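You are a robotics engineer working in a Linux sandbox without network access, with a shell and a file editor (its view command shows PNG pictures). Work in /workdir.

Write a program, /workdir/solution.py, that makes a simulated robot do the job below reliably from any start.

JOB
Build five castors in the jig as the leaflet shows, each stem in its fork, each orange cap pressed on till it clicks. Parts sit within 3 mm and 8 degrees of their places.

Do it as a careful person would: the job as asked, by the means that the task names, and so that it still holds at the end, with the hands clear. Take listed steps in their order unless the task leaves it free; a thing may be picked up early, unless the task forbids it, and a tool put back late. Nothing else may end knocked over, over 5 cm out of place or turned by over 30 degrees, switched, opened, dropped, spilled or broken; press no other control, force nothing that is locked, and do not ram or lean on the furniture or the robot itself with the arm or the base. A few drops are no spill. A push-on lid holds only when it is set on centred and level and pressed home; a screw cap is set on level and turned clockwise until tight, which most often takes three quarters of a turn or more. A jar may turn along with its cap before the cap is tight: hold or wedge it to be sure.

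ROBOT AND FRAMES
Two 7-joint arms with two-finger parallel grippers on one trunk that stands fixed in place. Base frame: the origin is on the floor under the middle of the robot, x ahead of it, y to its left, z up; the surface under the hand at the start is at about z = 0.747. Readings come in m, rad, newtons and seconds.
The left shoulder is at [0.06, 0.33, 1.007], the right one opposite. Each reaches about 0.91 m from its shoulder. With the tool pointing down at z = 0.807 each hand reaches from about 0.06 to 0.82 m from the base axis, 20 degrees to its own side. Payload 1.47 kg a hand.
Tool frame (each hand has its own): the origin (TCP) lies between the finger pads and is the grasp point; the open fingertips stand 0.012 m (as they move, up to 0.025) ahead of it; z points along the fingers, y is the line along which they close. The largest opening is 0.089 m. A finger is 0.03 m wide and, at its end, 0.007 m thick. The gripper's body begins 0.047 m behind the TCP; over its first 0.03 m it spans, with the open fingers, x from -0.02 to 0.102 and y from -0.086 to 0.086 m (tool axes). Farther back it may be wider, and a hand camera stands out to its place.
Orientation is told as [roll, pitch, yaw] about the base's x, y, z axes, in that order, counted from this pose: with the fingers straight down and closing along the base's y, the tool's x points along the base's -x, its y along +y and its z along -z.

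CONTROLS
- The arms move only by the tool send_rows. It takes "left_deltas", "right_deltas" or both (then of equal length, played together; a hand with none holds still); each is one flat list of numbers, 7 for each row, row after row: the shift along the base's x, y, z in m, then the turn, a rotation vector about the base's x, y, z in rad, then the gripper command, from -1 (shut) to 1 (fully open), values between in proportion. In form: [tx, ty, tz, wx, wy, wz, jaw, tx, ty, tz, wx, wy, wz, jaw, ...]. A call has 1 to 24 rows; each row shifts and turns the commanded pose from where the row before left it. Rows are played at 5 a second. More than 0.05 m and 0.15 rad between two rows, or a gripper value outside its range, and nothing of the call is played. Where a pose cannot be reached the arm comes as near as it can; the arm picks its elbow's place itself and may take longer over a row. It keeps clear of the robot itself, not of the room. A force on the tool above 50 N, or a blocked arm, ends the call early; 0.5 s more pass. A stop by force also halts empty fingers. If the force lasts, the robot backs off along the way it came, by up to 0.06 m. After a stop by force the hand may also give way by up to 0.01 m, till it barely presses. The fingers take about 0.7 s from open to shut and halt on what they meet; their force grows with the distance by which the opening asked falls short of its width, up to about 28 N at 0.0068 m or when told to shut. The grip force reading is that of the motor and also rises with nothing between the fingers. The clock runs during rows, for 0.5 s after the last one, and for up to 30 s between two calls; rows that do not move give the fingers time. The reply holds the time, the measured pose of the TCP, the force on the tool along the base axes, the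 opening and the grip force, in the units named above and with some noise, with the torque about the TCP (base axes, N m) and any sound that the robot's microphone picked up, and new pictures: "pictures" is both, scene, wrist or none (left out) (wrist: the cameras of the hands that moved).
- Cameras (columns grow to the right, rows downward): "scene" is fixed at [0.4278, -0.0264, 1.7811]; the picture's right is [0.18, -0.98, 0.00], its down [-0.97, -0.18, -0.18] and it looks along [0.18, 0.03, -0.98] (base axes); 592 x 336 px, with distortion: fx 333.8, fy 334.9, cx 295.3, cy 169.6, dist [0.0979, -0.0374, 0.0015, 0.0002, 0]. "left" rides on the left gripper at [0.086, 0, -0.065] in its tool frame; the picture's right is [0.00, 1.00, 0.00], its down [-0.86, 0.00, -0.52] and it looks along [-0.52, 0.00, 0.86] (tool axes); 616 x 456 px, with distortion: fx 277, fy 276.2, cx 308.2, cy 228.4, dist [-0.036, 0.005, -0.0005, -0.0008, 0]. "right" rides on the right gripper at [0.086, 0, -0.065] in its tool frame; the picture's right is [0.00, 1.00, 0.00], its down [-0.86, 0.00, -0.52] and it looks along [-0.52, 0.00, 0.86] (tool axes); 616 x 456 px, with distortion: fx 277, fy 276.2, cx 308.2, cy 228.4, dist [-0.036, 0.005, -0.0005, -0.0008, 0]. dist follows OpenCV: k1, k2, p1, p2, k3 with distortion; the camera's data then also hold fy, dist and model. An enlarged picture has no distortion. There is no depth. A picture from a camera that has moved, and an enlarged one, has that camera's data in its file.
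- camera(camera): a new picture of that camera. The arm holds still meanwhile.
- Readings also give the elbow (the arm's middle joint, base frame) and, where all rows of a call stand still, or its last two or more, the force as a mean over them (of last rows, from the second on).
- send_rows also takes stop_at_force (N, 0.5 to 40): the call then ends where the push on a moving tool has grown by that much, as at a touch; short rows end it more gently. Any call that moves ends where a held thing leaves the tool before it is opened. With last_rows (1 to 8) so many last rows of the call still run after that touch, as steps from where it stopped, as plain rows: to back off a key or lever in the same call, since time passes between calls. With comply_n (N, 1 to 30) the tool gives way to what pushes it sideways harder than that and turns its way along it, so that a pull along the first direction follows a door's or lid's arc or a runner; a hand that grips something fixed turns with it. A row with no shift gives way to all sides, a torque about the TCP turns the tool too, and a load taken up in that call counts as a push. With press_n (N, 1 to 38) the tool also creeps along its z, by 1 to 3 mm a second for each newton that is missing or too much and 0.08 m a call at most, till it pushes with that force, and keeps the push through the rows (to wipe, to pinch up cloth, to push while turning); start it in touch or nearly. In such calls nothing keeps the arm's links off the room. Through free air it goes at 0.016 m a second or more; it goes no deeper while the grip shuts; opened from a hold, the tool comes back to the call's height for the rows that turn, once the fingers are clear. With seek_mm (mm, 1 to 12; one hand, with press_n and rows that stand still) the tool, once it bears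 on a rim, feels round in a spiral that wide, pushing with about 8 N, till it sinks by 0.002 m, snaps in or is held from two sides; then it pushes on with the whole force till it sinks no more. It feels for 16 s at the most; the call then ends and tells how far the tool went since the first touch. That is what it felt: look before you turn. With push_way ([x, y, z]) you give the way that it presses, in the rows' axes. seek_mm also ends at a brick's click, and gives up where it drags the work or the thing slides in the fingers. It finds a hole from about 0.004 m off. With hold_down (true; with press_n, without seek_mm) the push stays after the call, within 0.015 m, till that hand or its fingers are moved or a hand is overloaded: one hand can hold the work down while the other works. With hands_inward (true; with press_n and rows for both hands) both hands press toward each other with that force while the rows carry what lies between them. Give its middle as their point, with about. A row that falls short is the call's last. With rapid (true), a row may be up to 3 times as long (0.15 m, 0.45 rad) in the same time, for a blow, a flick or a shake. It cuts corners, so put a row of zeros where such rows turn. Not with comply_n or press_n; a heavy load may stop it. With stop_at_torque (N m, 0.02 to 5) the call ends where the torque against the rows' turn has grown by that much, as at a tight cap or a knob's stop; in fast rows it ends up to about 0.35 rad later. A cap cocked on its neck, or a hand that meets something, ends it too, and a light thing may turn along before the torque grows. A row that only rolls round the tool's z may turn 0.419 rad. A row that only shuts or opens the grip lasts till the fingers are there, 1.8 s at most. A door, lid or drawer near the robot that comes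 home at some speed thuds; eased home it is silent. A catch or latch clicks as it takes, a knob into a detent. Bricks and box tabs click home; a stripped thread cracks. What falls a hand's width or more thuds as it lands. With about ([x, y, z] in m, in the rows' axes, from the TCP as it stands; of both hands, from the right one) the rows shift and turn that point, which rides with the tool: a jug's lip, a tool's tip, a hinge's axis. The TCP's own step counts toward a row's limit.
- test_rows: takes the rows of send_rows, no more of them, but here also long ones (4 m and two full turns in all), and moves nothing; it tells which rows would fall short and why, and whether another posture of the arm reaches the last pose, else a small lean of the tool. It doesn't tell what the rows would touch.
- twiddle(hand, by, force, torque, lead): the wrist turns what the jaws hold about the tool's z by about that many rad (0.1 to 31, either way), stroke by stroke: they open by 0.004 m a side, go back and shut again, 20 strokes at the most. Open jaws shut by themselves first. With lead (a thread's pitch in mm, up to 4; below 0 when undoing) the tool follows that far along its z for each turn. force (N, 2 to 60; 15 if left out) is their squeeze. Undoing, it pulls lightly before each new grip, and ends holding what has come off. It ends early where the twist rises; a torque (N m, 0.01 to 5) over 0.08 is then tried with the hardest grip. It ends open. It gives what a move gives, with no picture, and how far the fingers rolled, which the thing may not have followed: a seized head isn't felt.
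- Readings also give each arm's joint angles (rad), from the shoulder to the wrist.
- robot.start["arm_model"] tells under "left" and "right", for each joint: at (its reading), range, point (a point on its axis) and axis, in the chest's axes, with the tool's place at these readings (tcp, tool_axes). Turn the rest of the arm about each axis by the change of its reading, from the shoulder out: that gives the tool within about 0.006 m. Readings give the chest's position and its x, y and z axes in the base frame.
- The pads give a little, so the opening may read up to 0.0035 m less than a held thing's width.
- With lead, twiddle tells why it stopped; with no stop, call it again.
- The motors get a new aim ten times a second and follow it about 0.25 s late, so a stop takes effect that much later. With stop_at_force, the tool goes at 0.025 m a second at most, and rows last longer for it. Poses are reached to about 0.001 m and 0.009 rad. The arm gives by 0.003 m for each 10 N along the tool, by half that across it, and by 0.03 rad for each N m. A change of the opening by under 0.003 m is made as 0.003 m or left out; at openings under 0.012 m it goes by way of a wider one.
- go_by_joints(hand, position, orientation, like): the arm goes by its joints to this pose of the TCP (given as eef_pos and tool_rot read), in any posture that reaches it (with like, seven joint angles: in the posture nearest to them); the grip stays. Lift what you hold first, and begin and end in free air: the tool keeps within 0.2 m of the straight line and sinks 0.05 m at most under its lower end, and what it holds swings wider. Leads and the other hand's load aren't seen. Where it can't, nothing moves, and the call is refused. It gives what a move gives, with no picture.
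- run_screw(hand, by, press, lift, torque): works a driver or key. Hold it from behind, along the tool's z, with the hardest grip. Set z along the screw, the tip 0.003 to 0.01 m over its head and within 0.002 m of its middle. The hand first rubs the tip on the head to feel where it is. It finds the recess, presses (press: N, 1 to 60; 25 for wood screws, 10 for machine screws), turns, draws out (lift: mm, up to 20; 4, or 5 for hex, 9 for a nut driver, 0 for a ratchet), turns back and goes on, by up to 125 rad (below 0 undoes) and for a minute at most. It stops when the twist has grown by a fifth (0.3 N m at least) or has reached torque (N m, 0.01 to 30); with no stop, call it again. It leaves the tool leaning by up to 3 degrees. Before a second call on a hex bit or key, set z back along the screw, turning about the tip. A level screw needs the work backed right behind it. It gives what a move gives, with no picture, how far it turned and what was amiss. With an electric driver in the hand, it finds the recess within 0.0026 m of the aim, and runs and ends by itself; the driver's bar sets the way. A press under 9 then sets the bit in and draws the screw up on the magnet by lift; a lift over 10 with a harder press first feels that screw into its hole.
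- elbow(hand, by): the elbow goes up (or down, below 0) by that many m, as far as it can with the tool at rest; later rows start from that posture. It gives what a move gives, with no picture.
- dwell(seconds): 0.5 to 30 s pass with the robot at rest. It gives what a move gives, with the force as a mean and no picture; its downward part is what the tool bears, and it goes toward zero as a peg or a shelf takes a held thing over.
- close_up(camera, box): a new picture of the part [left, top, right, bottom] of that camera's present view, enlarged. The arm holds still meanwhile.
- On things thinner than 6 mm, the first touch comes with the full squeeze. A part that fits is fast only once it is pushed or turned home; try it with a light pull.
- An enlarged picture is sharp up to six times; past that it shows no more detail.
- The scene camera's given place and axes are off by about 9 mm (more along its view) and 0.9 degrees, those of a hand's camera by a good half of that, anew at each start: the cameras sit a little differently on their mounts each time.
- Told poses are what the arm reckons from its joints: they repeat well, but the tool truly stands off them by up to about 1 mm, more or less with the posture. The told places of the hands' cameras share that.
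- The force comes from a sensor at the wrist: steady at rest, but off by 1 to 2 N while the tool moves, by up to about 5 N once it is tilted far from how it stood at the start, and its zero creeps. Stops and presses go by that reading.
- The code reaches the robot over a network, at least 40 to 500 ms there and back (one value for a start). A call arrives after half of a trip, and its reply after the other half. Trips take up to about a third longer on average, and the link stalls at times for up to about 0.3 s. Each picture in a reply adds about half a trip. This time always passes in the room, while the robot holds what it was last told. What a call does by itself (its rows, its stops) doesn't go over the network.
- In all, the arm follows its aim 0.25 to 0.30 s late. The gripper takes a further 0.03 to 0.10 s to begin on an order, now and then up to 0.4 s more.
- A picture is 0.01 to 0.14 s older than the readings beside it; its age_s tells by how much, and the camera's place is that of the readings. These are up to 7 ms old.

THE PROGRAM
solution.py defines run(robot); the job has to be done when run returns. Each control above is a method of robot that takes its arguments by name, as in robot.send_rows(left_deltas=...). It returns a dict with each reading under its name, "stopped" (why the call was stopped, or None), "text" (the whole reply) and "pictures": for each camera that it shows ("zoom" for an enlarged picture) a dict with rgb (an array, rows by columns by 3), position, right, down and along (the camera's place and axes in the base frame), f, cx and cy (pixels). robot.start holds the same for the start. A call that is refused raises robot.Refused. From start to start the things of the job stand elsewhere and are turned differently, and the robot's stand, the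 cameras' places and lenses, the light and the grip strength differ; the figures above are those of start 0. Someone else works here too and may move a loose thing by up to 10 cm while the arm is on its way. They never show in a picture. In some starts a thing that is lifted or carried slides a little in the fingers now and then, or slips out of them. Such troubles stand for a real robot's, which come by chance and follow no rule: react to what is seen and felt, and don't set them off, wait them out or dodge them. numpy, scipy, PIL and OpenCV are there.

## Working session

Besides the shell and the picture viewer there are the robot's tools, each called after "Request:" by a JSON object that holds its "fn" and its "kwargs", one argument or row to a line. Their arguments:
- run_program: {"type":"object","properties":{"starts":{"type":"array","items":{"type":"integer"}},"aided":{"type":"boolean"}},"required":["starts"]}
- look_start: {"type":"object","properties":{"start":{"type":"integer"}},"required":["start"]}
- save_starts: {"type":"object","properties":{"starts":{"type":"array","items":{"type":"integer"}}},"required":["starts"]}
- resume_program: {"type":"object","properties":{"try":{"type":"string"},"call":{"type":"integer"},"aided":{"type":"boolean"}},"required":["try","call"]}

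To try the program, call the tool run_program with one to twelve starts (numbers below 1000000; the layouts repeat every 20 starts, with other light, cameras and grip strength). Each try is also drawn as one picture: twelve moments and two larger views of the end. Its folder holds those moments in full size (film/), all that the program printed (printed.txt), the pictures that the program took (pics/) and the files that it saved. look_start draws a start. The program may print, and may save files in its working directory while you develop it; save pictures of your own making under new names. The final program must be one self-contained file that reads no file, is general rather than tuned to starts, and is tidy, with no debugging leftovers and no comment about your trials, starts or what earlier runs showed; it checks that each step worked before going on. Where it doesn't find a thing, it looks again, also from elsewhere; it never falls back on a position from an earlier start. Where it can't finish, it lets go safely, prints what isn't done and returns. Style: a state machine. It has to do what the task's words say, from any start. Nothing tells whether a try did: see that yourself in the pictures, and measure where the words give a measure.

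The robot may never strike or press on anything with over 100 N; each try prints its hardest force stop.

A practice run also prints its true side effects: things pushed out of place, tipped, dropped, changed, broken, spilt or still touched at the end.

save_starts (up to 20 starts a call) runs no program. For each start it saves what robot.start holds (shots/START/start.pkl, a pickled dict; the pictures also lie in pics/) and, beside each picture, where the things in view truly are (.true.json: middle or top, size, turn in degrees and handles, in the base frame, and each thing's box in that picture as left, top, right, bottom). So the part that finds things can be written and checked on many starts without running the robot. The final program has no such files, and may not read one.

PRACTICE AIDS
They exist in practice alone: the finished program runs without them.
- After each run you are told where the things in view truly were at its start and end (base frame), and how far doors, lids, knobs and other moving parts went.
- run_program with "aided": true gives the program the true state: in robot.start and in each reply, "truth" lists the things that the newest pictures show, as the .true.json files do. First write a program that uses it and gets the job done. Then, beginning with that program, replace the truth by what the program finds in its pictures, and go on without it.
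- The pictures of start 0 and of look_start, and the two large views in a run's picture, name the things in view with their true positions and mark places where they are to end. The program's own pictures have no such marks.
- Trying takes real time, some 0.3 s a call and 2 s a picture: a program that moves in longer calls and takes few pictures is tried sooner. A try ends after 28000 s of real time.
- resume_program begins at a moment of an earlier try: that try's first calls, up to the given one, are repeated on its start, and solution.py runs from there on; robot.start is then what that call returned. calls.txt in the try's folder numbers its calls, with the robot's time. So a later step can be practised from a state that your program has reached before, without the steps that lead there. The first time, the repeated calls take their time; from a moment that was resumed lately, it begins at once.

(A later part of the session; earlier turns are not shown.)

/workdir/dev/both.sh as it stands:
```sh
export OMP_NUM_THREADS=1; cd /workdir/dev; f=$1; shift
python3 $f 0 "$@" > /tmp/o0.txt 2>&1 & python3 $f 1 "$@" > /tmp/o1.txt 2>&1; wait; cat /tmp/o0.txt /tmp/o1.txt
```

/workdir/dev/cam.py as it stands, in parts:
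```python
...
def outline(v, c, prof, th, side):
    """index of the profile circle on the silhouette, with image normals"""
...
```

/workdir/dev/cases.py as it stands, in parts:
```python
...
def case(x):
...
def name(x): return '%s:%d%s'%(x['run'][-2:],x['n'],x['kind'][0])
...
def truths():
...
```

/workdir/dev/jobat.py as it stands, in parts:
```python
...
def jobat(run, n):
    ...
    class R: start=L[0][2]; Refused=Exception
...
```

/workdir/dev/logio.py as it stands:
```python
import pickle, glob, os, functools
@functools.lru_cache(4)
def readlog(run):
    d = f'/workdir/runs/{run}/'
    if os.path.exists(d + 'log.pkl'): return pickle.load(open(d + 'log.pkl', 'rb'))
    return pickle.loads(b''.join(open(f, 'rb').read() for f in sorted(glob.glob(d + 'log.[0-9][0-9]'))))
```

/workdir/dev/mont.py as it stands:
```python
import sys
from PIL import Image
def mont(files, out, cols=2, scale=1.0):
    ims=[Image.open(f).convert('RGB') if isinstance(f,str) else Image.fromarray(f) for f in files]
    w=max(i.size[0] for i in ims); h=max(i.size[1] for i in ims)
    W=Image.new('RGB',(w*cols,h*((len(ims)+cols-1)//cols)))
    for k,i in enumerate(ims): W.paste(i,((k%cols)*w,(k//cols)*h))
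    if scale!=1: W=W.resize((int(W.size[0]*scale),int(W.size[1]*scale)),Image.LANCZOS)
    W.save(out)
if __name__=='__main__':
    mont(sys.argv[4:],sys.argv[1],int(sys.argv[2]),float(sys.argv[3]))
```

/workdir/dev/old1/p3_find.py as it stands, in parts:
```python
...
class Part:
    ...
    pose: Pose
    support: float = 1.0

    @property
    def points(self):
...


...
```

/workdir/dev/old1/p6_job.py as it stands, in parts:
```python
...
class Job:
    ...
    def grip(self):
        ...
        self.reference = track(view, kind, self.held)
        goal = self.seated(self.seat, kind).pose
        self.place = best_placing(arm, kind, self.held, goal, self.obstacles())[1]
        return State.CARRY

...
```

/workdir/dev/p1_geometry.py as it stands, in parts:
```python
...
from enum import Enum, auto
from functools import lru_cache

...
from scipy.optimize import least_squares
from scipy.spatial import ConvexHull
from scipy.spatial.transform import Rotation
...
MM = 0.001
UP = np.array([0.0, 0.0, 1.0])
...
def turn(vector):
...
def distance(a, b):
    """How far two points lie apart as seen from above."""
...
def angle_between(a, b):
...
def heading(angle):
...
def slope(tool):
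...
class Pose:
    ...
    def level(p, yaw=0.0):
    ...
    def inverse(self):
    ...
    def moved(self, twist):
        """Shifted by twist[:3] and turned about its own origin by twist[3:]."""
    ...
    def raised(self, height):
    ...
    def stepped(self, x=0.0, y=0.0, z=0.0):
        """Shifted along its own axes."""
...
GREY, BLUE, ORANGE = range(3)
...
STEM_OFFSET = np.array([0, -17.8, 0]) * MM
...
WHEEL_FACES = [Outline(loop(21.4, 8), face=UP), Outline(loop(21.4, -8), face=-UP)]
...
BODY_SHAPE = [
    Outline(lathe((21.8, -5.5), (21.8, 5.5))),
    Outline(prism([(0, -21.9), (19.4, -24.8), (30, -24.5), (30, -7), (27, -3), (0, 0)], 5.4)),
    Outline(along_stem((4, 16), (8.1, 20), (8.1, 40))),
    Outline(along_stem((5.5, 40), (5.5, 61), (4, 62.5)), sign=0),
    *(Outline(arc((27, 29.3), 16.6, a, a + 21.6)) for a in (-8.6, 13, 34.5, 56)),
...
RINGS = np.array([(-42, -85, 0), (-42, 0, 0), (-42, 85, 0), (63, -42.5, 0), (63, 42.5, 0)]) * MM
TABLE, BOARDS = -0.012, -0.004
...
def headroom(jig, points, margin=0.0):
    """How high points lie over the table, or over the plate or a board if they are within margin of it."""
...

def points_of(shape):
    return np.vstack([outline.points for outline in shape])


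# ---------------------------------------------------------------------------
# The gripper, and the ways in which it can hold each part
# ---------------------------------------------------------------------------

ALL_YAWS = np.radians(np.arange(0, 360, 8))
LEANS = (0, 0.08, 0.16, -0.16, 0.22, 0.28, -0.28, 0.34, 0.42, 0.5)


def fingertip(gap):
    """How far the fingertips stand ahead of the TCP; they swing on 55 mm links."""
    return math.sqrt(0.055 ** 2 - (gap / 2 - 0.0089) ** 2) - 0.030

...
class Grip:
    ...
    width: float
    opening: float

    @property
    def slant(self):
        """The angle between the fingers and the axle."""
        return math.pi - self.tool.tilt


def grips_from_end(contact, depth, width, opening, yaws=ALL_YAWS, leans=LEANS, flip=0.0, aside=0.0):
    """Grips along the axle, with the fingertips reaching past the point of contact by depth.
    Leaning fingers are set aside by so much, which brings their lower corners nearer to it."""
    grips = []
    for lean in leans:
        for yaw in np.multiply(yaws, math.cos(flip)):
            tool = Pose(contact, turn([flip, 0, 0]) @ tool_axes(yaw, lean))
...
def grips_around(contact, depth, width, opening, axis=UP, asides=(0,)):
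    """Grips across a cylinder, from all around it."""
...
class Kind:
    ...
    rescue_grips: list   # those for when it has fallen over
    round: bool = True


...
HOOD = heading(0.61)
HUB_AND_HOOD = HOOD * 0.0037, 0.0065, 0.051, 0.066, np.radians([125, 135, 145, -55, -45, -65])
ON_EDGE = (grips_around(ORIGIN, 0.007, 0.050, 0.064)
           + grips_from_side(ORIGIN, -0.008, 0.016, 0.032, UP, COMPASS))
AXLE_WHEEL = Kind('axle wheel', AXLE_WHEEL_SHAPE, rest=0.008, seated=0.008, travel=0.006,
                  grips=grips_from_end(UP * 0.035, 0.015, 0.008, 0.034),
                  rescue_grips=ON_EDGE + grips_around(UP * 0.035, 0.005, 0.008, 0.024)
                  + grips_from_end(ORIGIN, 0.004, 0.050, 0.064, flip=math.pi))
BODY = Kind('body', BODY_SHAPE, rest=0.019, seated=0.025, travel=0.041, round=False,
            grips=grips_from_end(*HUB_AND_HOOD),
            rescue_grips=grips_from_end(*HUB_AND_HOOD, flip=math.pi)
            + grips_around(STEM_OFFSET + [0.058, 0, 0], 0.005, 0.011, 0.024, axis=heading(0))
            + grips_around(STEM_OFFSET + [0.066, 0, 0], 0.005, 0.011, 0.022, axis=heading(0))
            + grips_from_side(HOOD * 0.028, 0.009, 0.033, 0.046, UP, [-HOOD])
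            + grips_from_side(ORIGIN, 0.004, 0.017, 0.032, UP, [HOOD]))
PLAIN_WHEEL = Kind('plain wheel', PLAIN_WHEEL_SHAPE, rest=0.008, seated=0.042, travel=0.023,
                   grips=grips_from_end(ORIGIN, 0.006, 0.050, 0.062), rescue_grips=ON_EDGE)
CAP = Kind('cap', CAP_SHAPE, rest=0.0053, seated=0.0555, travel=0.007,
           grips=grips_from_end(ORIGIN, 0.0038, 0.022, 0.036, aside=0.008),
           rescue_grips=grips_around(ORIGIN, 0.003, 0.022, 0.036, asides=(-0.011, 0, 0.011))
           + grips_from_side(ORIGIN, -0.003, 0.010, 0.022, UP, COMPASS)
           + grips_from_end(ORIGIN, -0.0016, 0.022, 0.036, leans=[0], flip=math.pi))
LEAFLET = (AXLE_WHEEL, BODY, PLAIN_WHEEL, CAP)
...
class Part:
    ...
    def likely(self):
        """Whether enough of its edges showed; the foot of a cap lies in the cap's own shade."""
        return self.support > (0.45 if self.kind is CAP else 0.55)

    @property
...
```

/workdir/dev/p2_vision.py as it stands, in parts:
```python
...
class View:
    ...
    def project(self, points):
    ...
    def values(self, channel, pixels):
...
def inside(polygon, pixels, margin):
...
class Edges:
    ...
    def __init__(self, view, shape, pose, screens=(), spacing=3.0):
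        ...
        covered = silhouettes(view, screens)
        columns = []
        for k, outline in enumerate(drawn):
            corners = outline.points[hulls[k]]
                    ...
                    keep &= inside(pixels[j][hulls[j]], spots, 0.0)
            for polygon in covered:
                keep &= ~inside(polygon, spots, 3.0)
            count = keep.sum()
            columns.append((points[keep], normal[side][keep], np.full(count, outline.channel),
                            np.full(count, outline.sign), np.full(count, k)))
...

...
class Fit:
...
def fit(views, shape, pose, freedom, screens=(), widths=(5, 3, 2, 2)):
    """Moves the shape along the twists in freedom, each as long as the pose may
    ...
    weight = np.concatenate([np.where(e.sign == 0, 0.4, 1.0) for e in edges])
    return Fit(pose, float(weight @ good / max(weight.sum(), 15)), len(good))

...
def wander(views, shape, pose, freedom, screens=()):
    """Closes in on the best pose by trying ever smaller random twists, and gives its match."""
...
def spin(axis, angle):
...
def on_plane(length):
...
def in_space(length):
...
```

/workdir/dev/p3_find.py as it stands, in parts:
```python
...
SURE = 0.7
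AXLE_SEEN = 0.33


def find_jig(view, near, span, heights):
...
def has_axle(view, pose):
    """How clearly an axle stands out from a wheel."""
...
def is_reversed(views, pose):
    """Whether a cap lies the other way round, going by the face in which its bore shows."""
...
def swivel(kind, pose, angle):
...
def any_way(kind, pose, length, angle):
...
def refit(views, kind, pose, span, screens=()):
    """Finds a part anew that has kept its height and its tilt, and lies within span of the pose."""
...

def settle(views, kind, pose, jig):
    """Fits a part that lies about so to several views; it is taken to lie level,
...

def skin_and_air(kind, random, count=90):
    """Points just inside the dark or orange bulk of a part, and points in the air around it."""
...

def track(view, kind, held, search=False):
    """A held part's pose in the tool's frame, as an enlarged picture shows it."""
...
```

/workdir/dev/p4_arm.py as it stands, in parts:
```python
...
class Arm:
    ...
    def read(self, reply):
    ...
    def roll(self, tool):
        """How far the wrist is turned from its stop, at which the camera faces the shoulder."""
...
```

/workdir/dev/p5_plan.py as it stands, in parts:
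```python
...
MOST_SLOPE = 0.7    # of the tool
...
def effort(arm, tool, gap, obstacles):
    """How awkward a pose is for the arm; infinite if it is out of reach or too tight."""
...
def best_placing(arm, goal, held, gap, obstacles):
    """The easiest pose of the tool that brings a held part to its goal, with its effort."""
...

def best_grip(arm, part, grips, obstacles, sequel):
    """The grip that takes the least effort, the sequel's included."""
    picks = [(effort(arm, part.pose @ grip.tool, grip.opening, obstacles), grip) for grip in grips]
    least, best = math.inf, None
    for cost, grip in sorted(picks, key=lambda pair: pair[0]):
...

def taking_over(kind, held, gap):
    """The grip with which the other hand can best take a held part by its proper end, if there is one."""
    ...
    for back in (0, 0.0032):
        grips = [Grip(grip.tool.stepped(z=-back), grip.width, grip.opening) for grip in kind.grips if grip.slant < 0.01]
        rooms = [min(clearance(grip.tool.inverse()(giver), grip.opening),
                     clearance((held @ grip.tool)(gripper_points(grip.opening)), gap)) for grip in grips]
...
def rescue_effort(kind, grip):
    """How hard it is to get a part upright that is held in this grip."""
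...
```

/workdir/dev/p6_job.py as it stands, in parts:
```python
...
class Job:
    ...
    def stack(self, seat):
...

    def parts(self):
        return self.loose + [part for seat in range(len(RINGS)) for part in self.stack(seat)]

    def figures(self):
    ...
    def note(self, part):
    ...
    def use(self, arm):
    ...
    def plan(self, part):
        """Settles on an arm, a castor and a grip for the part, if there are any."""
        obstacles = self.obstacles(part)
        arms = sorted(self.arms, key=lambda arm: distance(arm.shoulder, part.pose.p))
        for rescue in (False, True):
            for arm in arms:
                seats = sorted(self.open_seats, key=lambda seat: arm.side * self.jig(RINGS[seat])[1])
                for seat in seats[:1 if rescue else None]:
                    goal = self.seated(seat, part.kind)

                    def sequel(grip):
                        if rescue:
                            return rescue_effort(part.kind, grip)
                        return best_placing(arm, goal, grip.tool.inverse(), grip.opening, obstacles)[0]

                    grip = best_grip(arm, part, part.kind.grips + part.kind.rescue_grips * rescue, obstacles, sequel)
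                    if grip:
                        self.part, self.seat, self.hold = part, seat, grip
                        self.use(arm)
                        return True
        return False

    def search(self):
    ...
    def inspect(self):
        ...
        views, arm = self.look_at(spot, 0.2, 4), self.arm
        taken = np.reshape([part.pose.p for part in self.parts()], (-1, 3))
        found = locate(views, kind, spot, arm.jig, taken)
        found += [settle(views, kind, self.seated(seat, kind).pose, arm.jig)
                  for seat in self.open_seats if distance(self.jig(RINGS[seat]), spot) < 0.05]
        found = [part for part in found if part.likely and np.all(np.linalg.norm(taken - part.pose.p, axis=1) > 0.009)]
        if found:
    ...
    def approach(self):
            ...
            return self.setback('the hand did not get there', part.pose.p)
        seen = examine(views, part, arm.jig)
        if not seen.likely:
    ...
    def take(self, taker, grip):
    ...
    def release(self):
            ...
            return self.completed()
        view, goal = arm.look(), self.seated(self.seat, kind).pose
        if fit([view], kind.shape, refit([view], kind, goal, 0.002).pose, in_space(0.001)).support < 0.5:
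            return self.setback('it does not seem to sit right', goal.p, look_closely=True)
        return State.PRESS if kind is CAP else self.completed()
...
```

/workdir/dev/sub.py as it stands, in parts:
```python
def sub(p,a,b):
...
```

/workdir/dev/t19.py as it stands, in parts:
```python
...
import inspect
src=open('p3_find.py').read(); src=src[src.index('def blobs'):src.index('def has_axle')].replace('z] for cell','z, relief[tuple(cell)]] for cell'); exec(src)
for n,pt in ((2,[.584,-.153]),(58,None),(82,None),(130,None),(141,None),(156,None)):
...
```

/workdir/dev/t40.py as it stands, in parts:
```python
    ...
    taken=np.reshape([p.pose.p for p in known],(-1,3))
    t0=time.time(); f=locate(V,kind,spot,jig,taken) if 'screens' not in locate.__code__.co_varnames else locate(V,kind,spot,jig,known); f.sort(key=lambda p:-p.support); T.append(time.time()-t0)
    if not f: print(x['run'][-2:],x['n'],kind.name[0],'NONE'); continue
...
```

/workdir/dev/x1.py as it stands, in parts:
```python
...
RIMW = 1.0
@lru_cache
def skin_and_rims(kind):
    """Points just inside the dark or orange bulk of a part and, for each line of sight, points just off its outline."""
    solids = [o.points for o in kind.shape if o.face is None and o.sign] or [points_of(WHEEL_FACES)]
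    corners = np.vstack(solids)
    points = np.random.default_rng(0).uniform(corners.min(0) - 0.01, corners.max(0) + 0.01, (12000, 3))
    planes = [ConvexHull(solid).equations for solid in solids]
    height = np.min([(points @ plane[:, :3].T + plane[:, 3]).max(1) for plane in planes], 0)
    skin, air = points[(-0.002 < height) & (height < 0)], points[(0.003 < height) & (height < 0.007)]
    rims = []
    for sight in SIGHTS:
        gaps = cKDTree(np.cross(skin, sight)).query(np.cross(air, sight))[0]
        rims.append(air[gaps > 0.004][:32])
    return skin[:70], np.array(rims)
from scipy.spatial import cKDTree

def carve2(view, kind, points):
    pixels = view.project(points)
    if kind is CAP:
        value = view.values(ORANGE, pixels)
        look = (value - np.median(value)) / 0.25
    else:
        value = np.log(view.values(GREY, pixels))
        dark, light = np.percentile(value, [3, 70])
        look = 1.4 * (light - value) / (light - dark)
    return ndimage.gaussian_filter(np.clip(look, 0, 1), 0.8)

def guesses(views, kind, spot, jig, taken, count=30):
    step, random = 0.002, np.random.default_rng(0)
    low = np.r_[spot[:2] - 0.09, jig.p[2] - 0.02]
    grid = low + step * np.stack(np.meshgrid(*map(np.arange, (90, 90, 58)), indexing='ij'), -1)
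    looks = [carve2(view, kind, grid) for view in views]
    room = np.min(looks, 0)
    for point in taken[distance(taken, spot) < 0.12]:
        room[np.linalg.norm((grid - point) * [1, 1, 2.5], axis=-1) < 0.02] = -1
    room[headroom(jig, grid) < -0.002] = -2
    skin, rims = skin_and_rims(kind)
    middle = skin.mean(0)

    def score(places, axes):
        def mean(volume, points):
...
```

View /tmp/a.png

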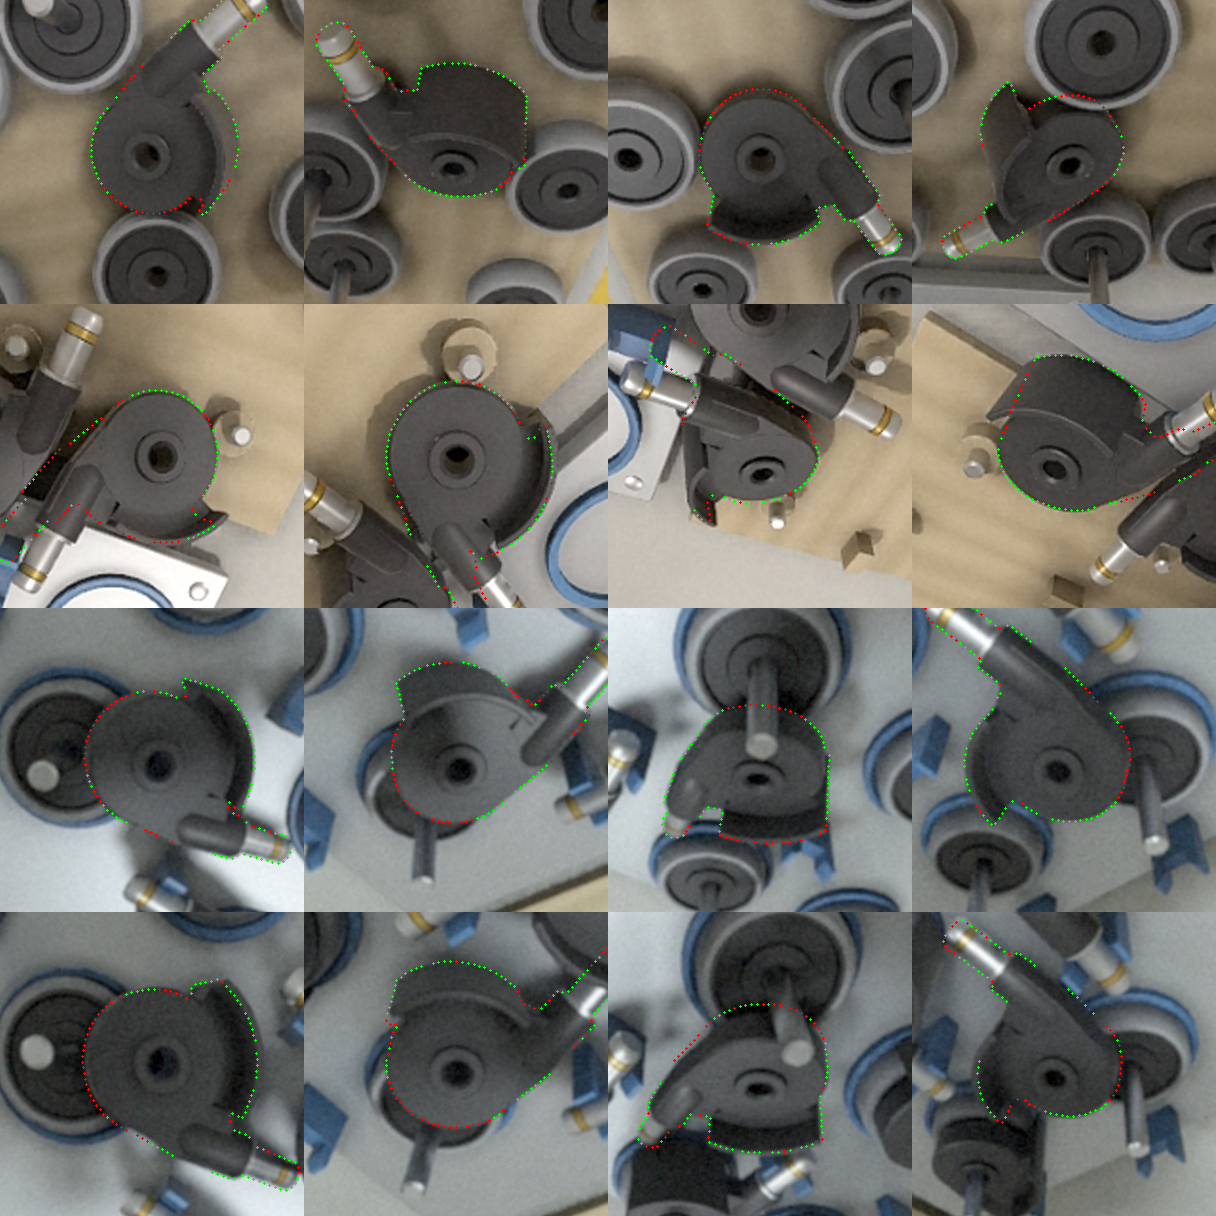

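```bash
cd /workdir/dev; export OMP_NUM_THREADS=1; PYTHONPATH=. python3 - <<'EOF'
from sub import sub
import re
src=open('p3_find.py').read()
a=src.index('def skin_and_air'); b=src.index('def track(')
new='''@lru_cache
def skin_and_rims(kind):
    """Points just inside the dark or orange bulk of a part and, for each line of sight, just off its outline."""
    solids = [o.points for o in kind.shape if o.face is None and o.sign] or [points_of(WHEEL_FACES)]
    corners = np.vstack(solids)
    points = np.random.default_rng(0).uniform(corners.min(0) - 0.01, corners.max(0) + 0.01, (12000, 3))
    planes = [ConvexHull(solid).equations for solid in solids]
    height = np.min([(points @ plane[:, :3].T + plane[:, 3]).max(1) for plane in planes], 0)
    skin, air = points[(-0.002 < height) & (height < 0)], points[(0.003 < height) & (height < 0.007)]
    gaps = [KDTree(np.cross(skin, sight)).query(np.cross(air, sight))[0] for sight in SIGHTS]
    return skin[:70], np.array([air[gap > 0.004][:32] for gap in gaps])


def bulk_in(view, kind, points):
    """How far each point looks like the part's bulk (0 to 1)."""
    if kind is CAP:
        value = view.values(ORANGE, view.project(points))
        look = (value - np.median(value)) / 0.25
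    else:
        value = np.log(view.values(GREY, view.project(points)))
        dark, light = np.percentile(value, [3, 70])
        look = 1.4 * (light - value) / (light - dark)
    return ndimage.gaussian_filter(np.clip(look, 0, 1), 0.8)


def guesses(views, kind, spot, jig, others, count=50):
    """Poses near the spot in which a part fills the bulk that the views show, clear of the other parts."""
    step, random = 0.002, np.random.default_rng(0)
    low = np.r_[spot[:2] - 0.09, jig.p[2] - 0.02]
    grid = low + step * np.stack(np.meshgrid(*map(np.arange, (90, 90, 58)), indexing='ij'), -1)
    bulks = [bulk_in(view, kind, grid) for view in views]
    room = np.min(bulks, 0)
    for other in others:
        if other.kind is not CAP and distance(other.pose.p, spot) < 0.12:
            room[np.linalg.norm(other.pose.inverse()(grid) * [1, 1, 2.5], axis=-1) < 0.02] = -1
        elif distance(other.pose.p, spot) < 0.12:
            room[np.linalg.norm(grid - other.pose.p, axis=-1) < 0.011] = -1
    room[headroom(jig, grid) < -0.002] = -2
    skin, rims = skin_and_rims(kind)
    middle = skin.mean(0)

    def mean(volume, points, places, axes):
        cells = ((points - middle) @ axes.transpose(0, 2, 1) + (places - low)[:, None]) / step + 0.5
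        return volume.take(np.ravel_multi_index(np.moveaxis(cells.astype(int), -1, 0), room.shape, 'clip')).mean(1)

    def score(places, axes):
        sights = [np.abs((view.camera.p - spot) @ axes @ SIGHTS.T).argmax(1) for view in views]
        around = [mean(bulk, rims[sight], places, axes) for bulk, sight in zip(bulks, sights)]
        return mean(room, skin, places, axes) - 0.7 * np.mean(around, 0)

    odds = (np.maximum(room, 0.01) ** 3 * np.exp(-0.5 * (distance(grid, spot) / 0.016) ** 2)).ravel()
    places = random.choice(grid.reshape(-1, 3), 20000, p=odds / odds.sum())
    axes = Rotation.from_quat(random.normal(size=(len(places), 4))).as_matrix()
    scores = score(places, axes)
    for keep, spread in ((3000, 1), (3000, 1), (1000, 0.8), (1000, 0.6), (600, 0.4), (600, 0.3)):
        best = np.argsort(-scores)[:keep]
        places, axes, scores = places[best], axes[best], scores[best]
        for _ in range(8):
            twists = random.normal(0, spread, (2, keep, 3))
            trial = places + 0.004 * twists[0], turn(0.25 * twists[1]) @ axes
            new = score(*trial)
            better = new > scores
            places[better], axes[better], scores[better] = trial[0][better], trial[1][better], new[better]
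    marks = np.array([UP, -UP]) * 0.025 if kind.round else skin
    poses = []
    for k in np.argsort(-scores):
        pose = Pose(places[k] - axes[k] @ middle, axes[k])
        if len(poses) < count and all(np.abs(pose(marks) - other(marks)).max() > 0.01 for other in poses):
            poses.append(pose)
    return poses


def locate(views, kind, spot, jig, others):
    """The poses that a part may have which lies near the spot in any way."""
    trials = [wander(views, kind.shape, pose, any_way(kind, pose, 0.003, 0.15))
              for pose in guesses(views, kind, spot, jig, others)]
    parts = [settle(views, kind, pose, jig, others) for pose, _ in sorted(trials, key=lambda trial: -trial[1])[:10]]
    return [part for part in parts if headroom(jig, part.points, -0.002).min() > -0.004
            and (kind is not AXLE_WHEEL or max(has_axle(view, part.pose) for view in views) > AXLE_SEEN)]


'''
new=new.replace('''        if other.kind is not CAP and distance(other.pose.p, spot) < 0.12:
            room[np.linalg.norm(other.pose.inverse()(grid) * [1, 1, 2.5], axis=-1) < 0.02] = -1
        elif distance(other.pose.p, spot) < 0.12:
            room[np.linalg.norm(grid - other.pose.p, axis=-1) < 0.011] = -1
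''','''        if distance(other.pose.p, spot) < 0.12:
            radii = np.array([11, 11, 7] if other.kind is CAP else [20, 20, 8]) * MM
            room[np.linalg.norm(other.pose.inverse()(grid) / radii, axis=-1) < 1] = -1
''')
src=src[:a]+new+src[b:]
a=src.index('def settle('); b=src.index('@lru_cache\ndef skin_and_rims')
src=src[:a]+'''def settle(views, kind, pose, jig, others):
    """Fits a part that lies about so to several views; it is taken to lie level,
    and in its place on the board or on a floor, where the pictures allow that."""
    screens = [other.figure for other in others if kind is BODY]  # dark on dark shows no edge

    def fitted(start, freedom):
        return fit(views, kind.shape, start, freedom, screens)

    result = fitted(pose, any_way(kind, pose, 0.004, 0.1))
    if (kind is PLAIN_WHEEL and result.pose.tilt > math.pi / 2) or (kind is CAP and is_reversed(views, result.pose)):
        pose = result.pose.moved(spin(result.pose.R[:, 0], math.pi))
        result = fitted(pose, any_way(kind, pose, 0.002, 0.1))
    pose = result.pose
    plumb = UP * np.sign(pose.R[2, 2])
    if angle_between(pose.R[:, 2], plumb) < (0.07 if kind is not CAP else 0.75 if plumb[2] > 0 else 0.3):
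        pose = Pose(pose.p, Rotation.align_vectors([plumb], [pose.R[:, 2]])[0].as_matrix() @ pose.R)
        result = fitted(pose, in_space(0.003) + swivel(kind, pose, 0.1))
        gap = jig.p[2] + BOARDS + kind.rest - result.pose.p[2]
        if abs(gap) > 0.002 or kind is not BODY or plumb[2] < 0:
            gap = -headroom(jig, Part(kind, result.pose).points, -0.002).min()
        if abs(gap) < 0.0035:
            result = fitted(result.pose.raised(gap), on_plane(0.003) + swivel(kind, pose, 0.1))
    return Part(kind, result.pose, result.support)


def examine(views, part, jig, others):
    """A known part as closer views show it."""
    kind = part.kind
    pose = refit(views[-1:], kind, part.pose, 0.006).pose
    options = [settle(views, kind, pose, jig, others)]
    if options[0].support < 0.8:
        pose = wander(views, kind.shape, pose, any_way(kind, pose, 0.003, 0.15))[0]
        options += [settle(views, kind, start, jig, others) for start in (pose, part.pose)]
    return max(options, key=lambda option: option.support)


'''+src[b:]
src=src.replace('''AXLE_SEEN = 0.33
''','''AXLE_SEEN = 0.33
SIGHTS = Rotation.from_quat(np.random.default_rng(0).normal(size=(500, 4))).apply(UP)
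''')
open('p3_find.py','w').write(src)
sub('p1_','from scipy.spatial import ConvexHull','from scipy.spatial import ConvexHull, KDTree')
sub('p2_','''        columns = []
        for k, outline''','''        columns, self.screened = [], 0
        for k, outline''')
sub('p2_','''            for polygon in covered:
                keep &= ~inside(polygon, spots, 3.0)
            count = keep.sum()
''','''            due = keep.sum()
            for polygon in covered:
                keep &= ~inside(polygon, spots, 3.0)
            count = keep.sum()
            self.screened += due - count
''')
sub('p2_','''    return Fit(pose, float(weight @ good / max(weight.sum(), 15)), len(good))''',
'''    return Fit(pose, float(weight @ good / max(weight.sum() + 0.3 * sum(e.screened for e in edges), 15)))''')
sub('p2_','''    support: float
    count: int
''','''    support: float
''')
sub('p6_','''    def parts(self):
        return self.loose + [part for seat in range(len(RINGS)) for part in self.stack(seat)]
''','''    def parts(self, but=None):
        seated = [part for seat in range(len(RINGS)) for part in self.stack(seat)]
        return [part for part in self.loose + seated if part is not but]
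''')
sub('p6_','''        taken = np.reshape([part.pose.p for part in self.parts()], (-1, 3))
        found = locate(views, kind, spot, arm.jig, taken)
        found += [settle(views, kind, self.seated(seat, kind).pose, arm.jig)
                  for seat in self.open_seats if distance(self.jig(RINGS[seat]), spot) < 0.05]
        found = [part for part in found if part.likely and np.all(np.linalg.norm(taken - part.pose.p, axis=1) > 0.009)]''',
'''        others = self.parts()
        found = locate(views, kind, spot, arm.jig, others)
        found += [settle(views, kind, self.seated(seat, kind).pose, arm.jig, others)
                  for seat in self.open_seats if distance(self.jig(RINGS[seat]), spot) < 0.05]
        found = [part for part in found
                 if part.likely and all(np.linalg.norm(other.pose.p - part.pose.p) > 0.009 for other in others)]''')
sub('p6_','seen = examine(views, part, arm.jig)','seen = examine(views, part, arm.jig, self.parts(but=part))')
EOF
grep -n "\.count\b" p?_*.py; sed -i "s/f=locate(V,kind,spot,jig,taken) if 'screens' not in locate.__code__.co_varnames else locate(V,kind,spot,jig,known)/f=locate(V,kind,spot,jig,known)/" t40.py; sh both.sh t40.py
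```

```text
38:239b t48>47 s0.73 x5 | 38:276b t11>172 s0.86 x8 MISS | 39:60c t90>91 s0.79 x9 | 39:258a t90>90 s0.73 x1 | 39:292b t15>13 s0.81 x7 | 39:384b t165>164 s0.62 x8 | 40:122a t118>117 s0.83 x4 | 40:318b t164>160 s0.81 x7 | 42:60c t180>180 s0.99 x10 | 42:153c t180>179 s1.00 x10 | 42:412p t13>13 s0.92 x10 | 43:75c t124>125 s1.00 x9 | 43:190a t29>30 s0.87 x5 | 43:321b t165>165 s0.78 x7 | 46:214b t16>15 s0.67 x2 | 47:294b t15>15 s0.89 x10 | 47:347b t15>15 s0.83 x5 | 47:402b t15>15 s0.81 x7 | 47:455b t38>38 s0.78 x10 | 48:322b t28>28 s0.80 x9 | 
mean time 14.1
38:262b t172>172 s0.77 x8 | 38:312b t155>153 s0.78 x8 | 39:180a t30>30 s0.92 x5 | 39:268b t76>76 s0.85 x8 | 39:344b t123>123 s0.77 x5 | 40:87a t12>12 s0.88 x5 | 40:178b t165>118 s0.28 x4 MISS | 40:360b t165>164 s0.88 x7 | 42:116c t180>179 s1.00 x10 | 42:320b t14>11 s0.63 x5 | 42:436p t177>0 s0.89 x10 | 43:166a t23>24 s0.91 x5 | 43:234b t31>30 s0.79 x8 | 44:192b t37>37 s0.81 x10 | 46:418b t16>15 s0.69 x1 | 47:320b t15>15 s0.87 x10 | 47:374b t15>15 s0.91 x10 | 47:429b t15>15 s0.94 x10 | 48:166a t117>116 s0.84 x6 | 
mean time 16.2
```

```bash
cd /workdir/dev; export OMP_NUM_THREADS=1; cat > t44.py <<'EOF'
"""best support where nothing is missing"""
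from cases import *
S=[x for x in pickle.load(open('/tmp/set19.pkl','rb')) if x['state']=='inspect' and x['e']['wanted']=='body']
seen=set(); out=[]
for x in S:
    spot=x['e']['cleared'][-1]; key=(x['run'],tuple(np.round(spot[:2]/0.03)))
    if key in seen or any(t['tilt']>4 and distance(t['centre'],spot)<0.06 for t in x['ds'][0]['truth']): continue
    seen.add(key); out.append(x)
for k,x in enumerate(out[:44]):
    if k%2!=int(sys.argv[1]): continue
    x['kind']='body'; x['t']=dict(centre=[9,9,9]); V,kind,spot,jig,known,taken=case(x)
    f=[p for p in locate(V,kind,spot,jig,known) if all(np.linalg.norm(o.pose.p-p.pose.p)>0.009 for o in known)]
    b=max(f,key=lambda p:p.support,default=None)
    print(name(x),'%.2f'%b.support if b else '-',(b.pose.p*1e3).round() if b and b.support>0.45 else '',end=' | ',flush=True)
EOF
sh both.sh t44.py
```

```text
46:306b 0.26  | 46:338b 0.24  | 46:365b 0.24  | 46:396b 0.16  | 46:439b 0.27  | 46:459b 0.30  | 46:481b 0.16  | 46:625b 0.41  | 46:660b -  | 46:683b 0.37  | 46:704b 0.25  | 46:762b 0.28  | 46:792b 0.25  | 46:814b 0.27  | 46:837b 0.13  | 46:857b 0.21  | 46:879b 0.23  | 46:914b 0.22  | 46:937b 0.20  | 47:284b 0.19  | 47:477b 0.13  | 47:510b 0.27  | 46:318b 0.28  | 46:351b 0.17  | 46:378b 0.26  | 46:428b 0.26  | 46:449b 0.21  | 46:469b 0.24  | 46:492b 0.55 [816. -98. 800.] | 46:636b 0.47 [ 866. -103.  767.] | 46:669b -  | 46:693b 0.21  | 46:729b 0.20  | 46:781b 0.22  | 46:802b 0.27  | 46:824b -  | 46:847b -  | 46:867b 0.26  | 46:904b 0.26  | 46:927b 0.20  | 46:950b -  | 47:465b -  | 47:498b 0.24  | 47:519b 0.16  | 
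```

```bash
cd /workdir/dev; export OMP_NUM_THREADS=1; cat > t45.py <<'EOF'
from cases import *
R={}
for run in sys.argv[2:][int(sys.argv[1])::2]:
    for e in events(run):
        if e['state']!='release' or e['kind'] not in('body','axle wheel') or e['d']['zoom']: continue
        v=mk(e['d'],e['mount']); jig=Pose(*e['jig']); goal=jig@Pose.level(RINGS[e['seat']]+UP*BODY.seated)
        wheel=Part(AXLE_WHEEL,jig@Pose.level(RINGS[e['seat']]+UP*0.008))
        a=fit([v],BODY_SHAPE,refit([v],BODY,goal,0.002).pose,in_space(0.001)).support
        b=settle([v],BODY,goal,jig,[wheel])
        c=fit([v],BODY_SHAPE,goal,in_space(0.001),[wheel.figure]).support
        R.setdefault(e['kind'],[]).append((a,b.support,c,np.linalg.norm(b.pose.p-goal.p)*1e3))
for k in R: r=np.array(R[k]); print(k,len(r),'min',r.min(0).round(2),'mean',r.mean(0).round(2),'max',r.max(0).round(2))
EOF
sh both.sh t45.py 019_start44 019_start45 019_start46 019_start47 019_start48 019_start49
```

```text
axle wheel 15 min [0.35 0.11 0.08 2.96] mean [0.47 0.2  0.15 7.36] max [ 0.59  0.27  0.24 16.94]
body 13 min [0.57 0.59 0.51 0.88] mean [0.68 0.68 0.67 1.32] max [0.75 0.78 0.77 3.16]
axle wheel 15 min [0.33 0.1  0.08 1.28] mean [0.47 0.17 0.14 6.33] max [ 0.52  0.28  0.24 20.15]
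body 14 min [0.61 0.63 0.62 0.29] mean [0.7  0.7  0.69 0.86] max [0.79 0.75 0.75 1.27]
```

```bash
cd /workdir/dev; export OMP_NUM_THREADS=1; PYTHONPATH=. python3 - <<'EOF'
from sub import sub
sub('p1_','''    opening: float

    @property
    def slant(self):
        """The angle between the fingers and the axle."""
        return math.pi - self.tool.tilt
''','''    opening: float
    risk: float = 0.0

    @property
    def slant(self):
        """The angle between the fingers and the axle."""
        return math.pi - self.tool.tilt

    def altered(self, aside=0.0, back=0.0, slack=1.0):
        """The same grip set aside, less deep or less widely opened."""
        opening = min(self.opening, self.width + slack)
        risk = 40 * abs(aside) + 200 * back + 30 * (self.opening - opening)
        return Grip(self.tool.stepped(x=aside, z=-back), self.width, opening, self.risk + risk)
''')
sub('p1_','''    round: bool = True
''','''    doubt: float = 0.55  # the share of its edges that something else may well show
    round: bool = True
''')
sub('p1_','''HUB_AND_HOOD = HOOD * 0.0037, 0.0065, 0.051, 0.066, np.radians([125, 135, 145, -55, -45, -65])
''','''HUB_AND_HOOD = HOOD * 0.0037, 0.0065, 0.051, 0.066
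ACROSS_HOOD = grips_from_end(*HUB_AND_HOOD, np.radians([125, 135, 145, -55, -45, -65]))
HOOD_YAWS = np.radians(np.r_[105:170:10, -75:-10:10])
''')
sub('p1_','''travel=0.041, round=False,
            grips=grips_from_end(*HUB_AND_HOOD),
            rescue_grips=grips_from_end(*HUB_AND_HOOD, flip=math.pi)
            + grips_around(STEM_OFFSET + [0.058, 0, 0], 0.005, 0.011, 0.024, axis=heading(0))
            + grips_around(STEM_OFFSET + [0.066, 0, 0], 0.005, 0.011, 0.022, axis=heading(0))
''','''travel=0.041, doubt=0.5, round=False,
            grips=ACROSS_HOOD + [grip.altered(back=0.004) for grip in ACROSS_HOOD],
            rescue_grips=grips_from_end(*HUB_AND_HOOD, HOOD_YAWS)
            + grips_from_end(*HUB_AND_HOOD, HOOD_YAWS, flip=math.pi)
            + grips_around(STEM_OFFSET + [0.058, 0, 0], 0.005, 0.011, 0.024, axis=heading(0))
            + grips_around(STEM_OFFSET + [0.066, 0, 0], 0.005, 0.011, 0.022, axis=heading(0))
''')
sub('p1_',"seated=0.0555, travel=0.007,","seated=0.0555, travel=0.007, doubt=0.45,")
sub('p1_','''        """Whether enough of its edges showed; the foot of a cap lies in the cap's own shade."""
        return self.support > (0.45 if self.kind is CAP else 0.55)
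''','''        return self.support > self.kind.doubt
''')
sub('p5_','''    picks = [(effort(arm, part.pose @ grip.tool, grip.opening, obstacles), grip) for grip in grips]
''','''    picks = [(effort(arm, part.pose @ grip.tool, grip.opening, obstacles) + grip.risk, grip) for grip in grips]
''')
sub('p5_','''def taking_over(''','''def tight_grips(part):
    """Ways to take a part out of a narrow place: all its grips, altered as far as they still bite."""
    grips = [grip for grip in part.kind.grips + part.kind.rescue_grips if slope(part.pose @ grip.tool) < MOST_SLOPE]
    grips = [grip.altered(aside, back, 0.007)
             for grip in grips for aside in np.arange(-8, 9, 4) * MM for back in (0, 0.0025)]
    return [grip for grip in grips if bites(part.kind, grip)]


def bites(kind, grip):
    """Whether both pads meet the part, and nothing wider lies between the fingers."""
    x, y, z = grip.tool.inverse()(hull_points(kind)).T
    depth = fingertip(grip.width) - z
    between, on_pads = (np.abs(x) < 0.016) & (depth > -0.001), (np.abs(x) < 0.013) & (depth > 0.0015)
    return on_pads.any() and np.ptp(y[on_pads]) > grip.width - 0.0015 and np.ptp(y[between]) < grip.width + 0.002


def taking_over(''')
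sub('p5_','''        grips = [Grip(grip.tool.stepped(z=-back), grip.width, grip.opening) for grip in kind.grips if grip.slant < 0.01]
''','''        grips = [grip.altered(back=back) for grip in kind.grips if grip.slant < 0.01 and not grip.risk]
''')
sub('p6_','''        obstacles = self.obstacles(part)
        arms = sorted(self.arms, key=lambda arm: distance(arm.shoulder, part.pose.p))
        for rescue in (False, True):
            for arm in arms:
                seats = sorted(self.open_seats, key=lambda seat: arm.side * self.jig(RINGS[seat])[1])
                for seat in seats[:1 if rescue else None]:
                    goal = self.seated(seat, part.kind)

                    def sequel(grip):
                        if rescue:
                            return rescue_effort(part.kind, grip)
                        return best_placing(arm, goal, grip.tool.inverse(), grip.opening, obstacles)[0]

                    grip = best_grip(arm, part, part.kind.grips + part.kind.rescue_grips * rescue, obstacles, sequel)
                    if grip:
                        self.part, self.seat, self.hold = part, seat, grip
                        self.use(arm)
                        return True
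        return False
''','''        for arm, seat, grip in self.ways_to_take(part):
            if grip:
                self.part, self.seat, self.hold = part, seat, grip
                self.use(arm)
                return True
        return False

    def ways_to_take(self, part):
        """First those that lead straight into a castor, then those that turn the part over or only free it."""
        kind, obstacles = part.kind, self.obstacles(part)
        arms = sorted(self.arms, key=lambda arm: distance(arm.shoulder, part.pose.p))
        seats = {arm: sorted(self.open_seats, key=lambda seat: arm.side * self.jig(RINGS[seat])[1]) for arm in arms}
        for arm in arms:
            for seat in seats[arm]:
                placing = partial(placing_effort, arm, self.seated(seat, kind), obstacles)
                yield arm, seat, best_grip(arm, part, kind.grips, obstacles, placing)
        for arm in arms:
            grips = kind.grips + kind.rescue_grips
            yield arm, seats[arm][0], best_grip(arm, part, grips, obstacles, partial(rescue_effort, kind))
        for arm in arms:
            yield arm, seats[arm][0], best_grip(arm, part, tight_grips(part), obstacles, lambda grip: 0)
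''')
sub('p5_','''def best_grip(''','''def placing_effort(arm, goal, obstacles, grip):
    return best_placing(arm, goal, grip.tool.inverse(), grip.opening, obstacles)[0]


def best_grip(''')
sub('p1_','from functools import lru_cache','from functools import lru_cache, partial')
sub('p1_','''def points_of(shape):
    return np.vstack([outline.points for outline in shape])
''','''def points_of(shape):
    return np.vstack([outline.points for outline in shape])


def surface_of(shape):
    """The corners of a shape's solids, and points along the edges between them."""
    points = []
    for outline in shape:
        if outline.face is None:
            corners = outline.points[ConvexHull(outline.points).simplices]
            for start, end in zip(corners.reshape(-1, 3), np.roll(corners, 1, 1).reshape(-1, 3)):
                points.append(np.linspace(start, end, 2 + int(np.linalg.norm(end - start) / 0.004)))
    points = np.vstack(points)
    return points[np.unique(np.round(points / 0.0015), axis=0, return_index=True)[1]]
''')
sub('p6_','''        view, goal = arm.look(), self.seated(self.seat, kind).pose
        if fit([view], kind.shape, refit([view], kind, goal, 0.002).pose, in_space(0.001)).support < 0.5:
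''','''        goal = self.seated(self.seat, kind).pose
        if not settle([arm.look()], kind, goal, arm.jig, self.parts()).likely:
''')
EOF
python3 - <<'EOF'
import sys; sys.path.insert(0,'/workdir/dev')
from util import *
for k in LEAFLET: t=time.time(); print(k,len(points_of(k.shape)),len(surface_of(k.shape)),len(k.grips),len(k.rescue_grips),round(time.time()-t,2))
EOF
```

```text
axle wheel 400 1166 450 1766 0.03
body 456 1704 120 1568 0.04
plain wheel 280 864 450 686 0.02
cap 120 277 450 1991 0.01
```

```bash
cd /workdir/dev; export OMP_NUM_THREADS=1; PYTHONPATH=. python3 - <<'EOF'
from sub import sub
src=open('p1_geometry.py').read(); a=src.index('\n\ndef surface_of'); b=src.index('\n\n# -----',a)
open('p1_geometry.py','w').write(src[:a]+src[b:])
sub('p5_','''def bites(kind, grip):''','''@lru_cache
def surface_of(kind):
    """Points all along the edges of a part's solids."""
    points = []
    for solid in (outline.points for outline in kind.shape if outline.face is None):
        facets = solid[ConvexHull(solid).simplices]
        points += [np.linspace(facets, np.roll(facets, 1, 1), 12).reshape(-1, 3)]
    points = np.vstack(points)
    return points[np.unique(np.round(points / 0.0015), axis=0, return_index=True)[1]]


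def bites(kind, grip):''')
sub('p5_','hull_points(kind)','surface_of(kind)')
EOF
cat > t46.py <<'EOF'
"""plans for the recorded fallen parts"""
from cases import *
T=truths(); C=pickle.load(open('/tmp/cases.pkl','rb')); jobs=[]
if sys.argv[1]=='0':
    for k in LEAFLET:
        G=k.grips+k.rescue_grips; print(k,len(surface_of(k)),'plain grips that do not bite:',sum(not bites(k,g) for g in k.grips),sum(not bites(k,g) for g in k.rescue_grips),'of',len(G))
for x in C:
    if name(x) in T: jobs.append((name(x),x['run'],x['before']['n'],KN[x['kind']],T[name(x)]))
jobs.append(('45 corridor','019_start45',530,CAP,Pose(np.array([.514,.026,.7575]),turn([np.pi,0,0]))))
for nm,run,n,kind,pose in jobs[int(sys.argv[1])::2]:
    s=jobat(run,n); s.use=lambda arm:setattr(s,'arm',arm); part=Part(kind,pose); s.note(part)
    if run.startswith('018'): s.built=[0]*5; 
    if not s.pegs: pass
    t=time.time(); k=0
    for k,(arm,seat,g) in enumerate(s.ways_to_take(part)):
        if g: break
    m=2*len(s.open_seats); stage='proper' if k<m else 'rescue' if k<m+2 else 'tight'
    print(nm,'t%d'%np.degrees(pose.tilt),(stage+' w%d l%.1f r%.1f'%(g.width*1e3,g.slant,g.risk)) if g else 'NONE','%.0fs'%(time.time()-t),end=' | ',flush=True)
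print()
EOF
sh both.sh t46.py
```

```text
axle wheel 2078 plain grips that do not bite: 0 180 of 2216
body 2999 plain grips that do not bite: 0 262 of 1688
plain wheel 1758 plain grips that do not bite: 0 0 of 1136
cap 633 plain grips that do not bite: 0 0 of 2441
38:239b t43 proper w51 l0.3 r0.0 0s | 38:276b t172 rescue w51 l3.0 r0.0 2s | 39:60c t90 tight w10 l1.6 r0.5 1s | 39:258a t90 rescue w50 l2.1 r0.0 1s | 39:292b t13 proper w51 l0.0 r0.8 0s | 39:384b t164 rescue w11 l3.1 r0.0 1s | 40:122a t117 rescue w50 l2.1 r0.0 2s | 40:360b t164 rescue w11 l2.9 r0.0 1s | 42:116c t179 rescue w22 l3.1 r0.0 3s | 42:320b t11 proper w51 l0.1 r0.0 0s | 42:436p t0 proper w50 l0.0 r0.0 0s | 43:166a t24 proper w8 l0.0 r0.0 2s | 43:234b t30 proper w51 l0.5 r0.8 0s | 44:192b t37 proper w51 l0.4 r0.0 0s | 46:418b t12 rescue w51 l0.3 r0.0 1s | 47:320b t15 proper w51 l0.0 r0.8 0s | 47:374b t15 proper w51 l0.2 r0.0 0s | 47:429b t15 proper w51 l0.0 r0.8 0s | 48:166a t116 rescue w16 l1.6 r0.0 0s | 45 corridor t180 tight w22 l3.1 r0.4 1s | 
38:262b t171 rescue w51 l3.0 r0.0 2s | 38:312b t153 rescue w11 l2.8 r0.0 1s | 39:180a t30 proper w8 l0.0 r0.0 1s | 39:268b t76 rescue w11 l1.0 r0.0 0s | 39:344b t123 rescue w11 l2.2 r0.0 2s | 40:87a t12 proper w8 l0.0 r0.0 1s | 40:318b t160 rescue w11 l2.8 r0.0 2s | 42:60c t180 rescue w22 l3.1 r0.0 3s | 42:153c t179 rescue w22 l3.1 r0.0 3s | 42:412p t13 proper w50 l0.2 r0.0 2s | 43:75c t125 tight w22 l1.8 r0.9 1s | 43:190a t30 proper w8 l0.0 r0.0 3s | 43:321b t164 rescue w11 l2.6 r0.0 1s | 46:214b t15 rescue w51 l0.3 r0.0 3s | 47:294b t15 proper w51 l0.0 r0.8 0s | 47:347b t15 proper w51 l0.0 r0.8 0s | 47:402b t15 proper w51 l0.0 r0.8 0s | 47:455b t38 proper w51 l0.3 r0.8 0s | 48:322b t28 proper w51 l0.5 r0.8 0s | 
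```

```bash
cd /workdir/dev; export OMP_NUM_THREADS=1; python3 - <<'EOF'
from cases import *
from collections import Counter
for k in (AXLE_WHEEL,BODY):
    c=Counter(); 
    for g in k.rescue_grips:
        if bites(k,g): continue
        x, y, z = g.tool.inverse()(surface_of(k)).T; depth = fingertip(g.width) - z
        b, o = (np.abs(x) < 0.016) & (depth > -0.001), (np.abs(x) < 0.013) & (depth > 0.0015)
        c[(round(g.width*1e3),round(np.ptp(y[o])*1e3) if o.any() else 0,round(np.ptp(y[b])*1e3/3)*3)]+=1
    print(k,sorted(c.items()))
EOF
```

```text
axle wheel [((8, 8, 33), 2), ((8, 9, 33), 8), ((8, 10, 33), 2), ((8, 11, 30), 2), ((8, 11, 33), 44), ((8, 12, 30), 2), ((8, 12, 33), 30), ((8, 42, 45), 12), ((8, 42, 48), 16), ((8, 43, 45), 22), ((8, 43, 48), 40)]
body [((11, 11, 12), 20), ((11, 11, 15), 50), ((11, 11, 24), 4), ((11, 11, 27), 2), ((11, 11, 30), 8), ((11, 11, 33), 4), ((11, 11, 36), 4), ((11, 12, 27), 2), ((11, 14, 30), 2), ((11, 14, 33), 2), ((11, 15, 27), 4), ((11, 16, 15), 30), ((11, 16, 30), 4), ((11, 16, 36), 4), ((11, 17, 36), 4), ((11, 18, 27), 2), ((11, 19, 27), 2), ((11, 20, 36), 4), ((11, 21, 30), 4), ((11, 30, 36), 6), ((11, 30, 39), 4), ((11, 31, 36), 4), ((11, 32, 36), 2), ((11, 32, 39), 2), ((11, 32, 42), 2), ((11, 33, 42), 4), ((11, 34, 36), 4), ((11, 35, 36), 8), ((11, 35, 39), 4), ((11, 38, 39), 4), ((11, 38, 45), 2), ((11, 39, 39), 4), ((11, 39, 45), 2), ((11, 40, 42), 4), ((11, 41, 45), 4), ((11, 42, 42), 4), ((11, 42, 45), 8), ((11, 43, 45), 4), ((11, 43, 48), 2), ((11, 44, 45), 4), ((11, 44, 48), 6), ((11, 45, 48), 4), ((17, 11, 12), 14)]
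```

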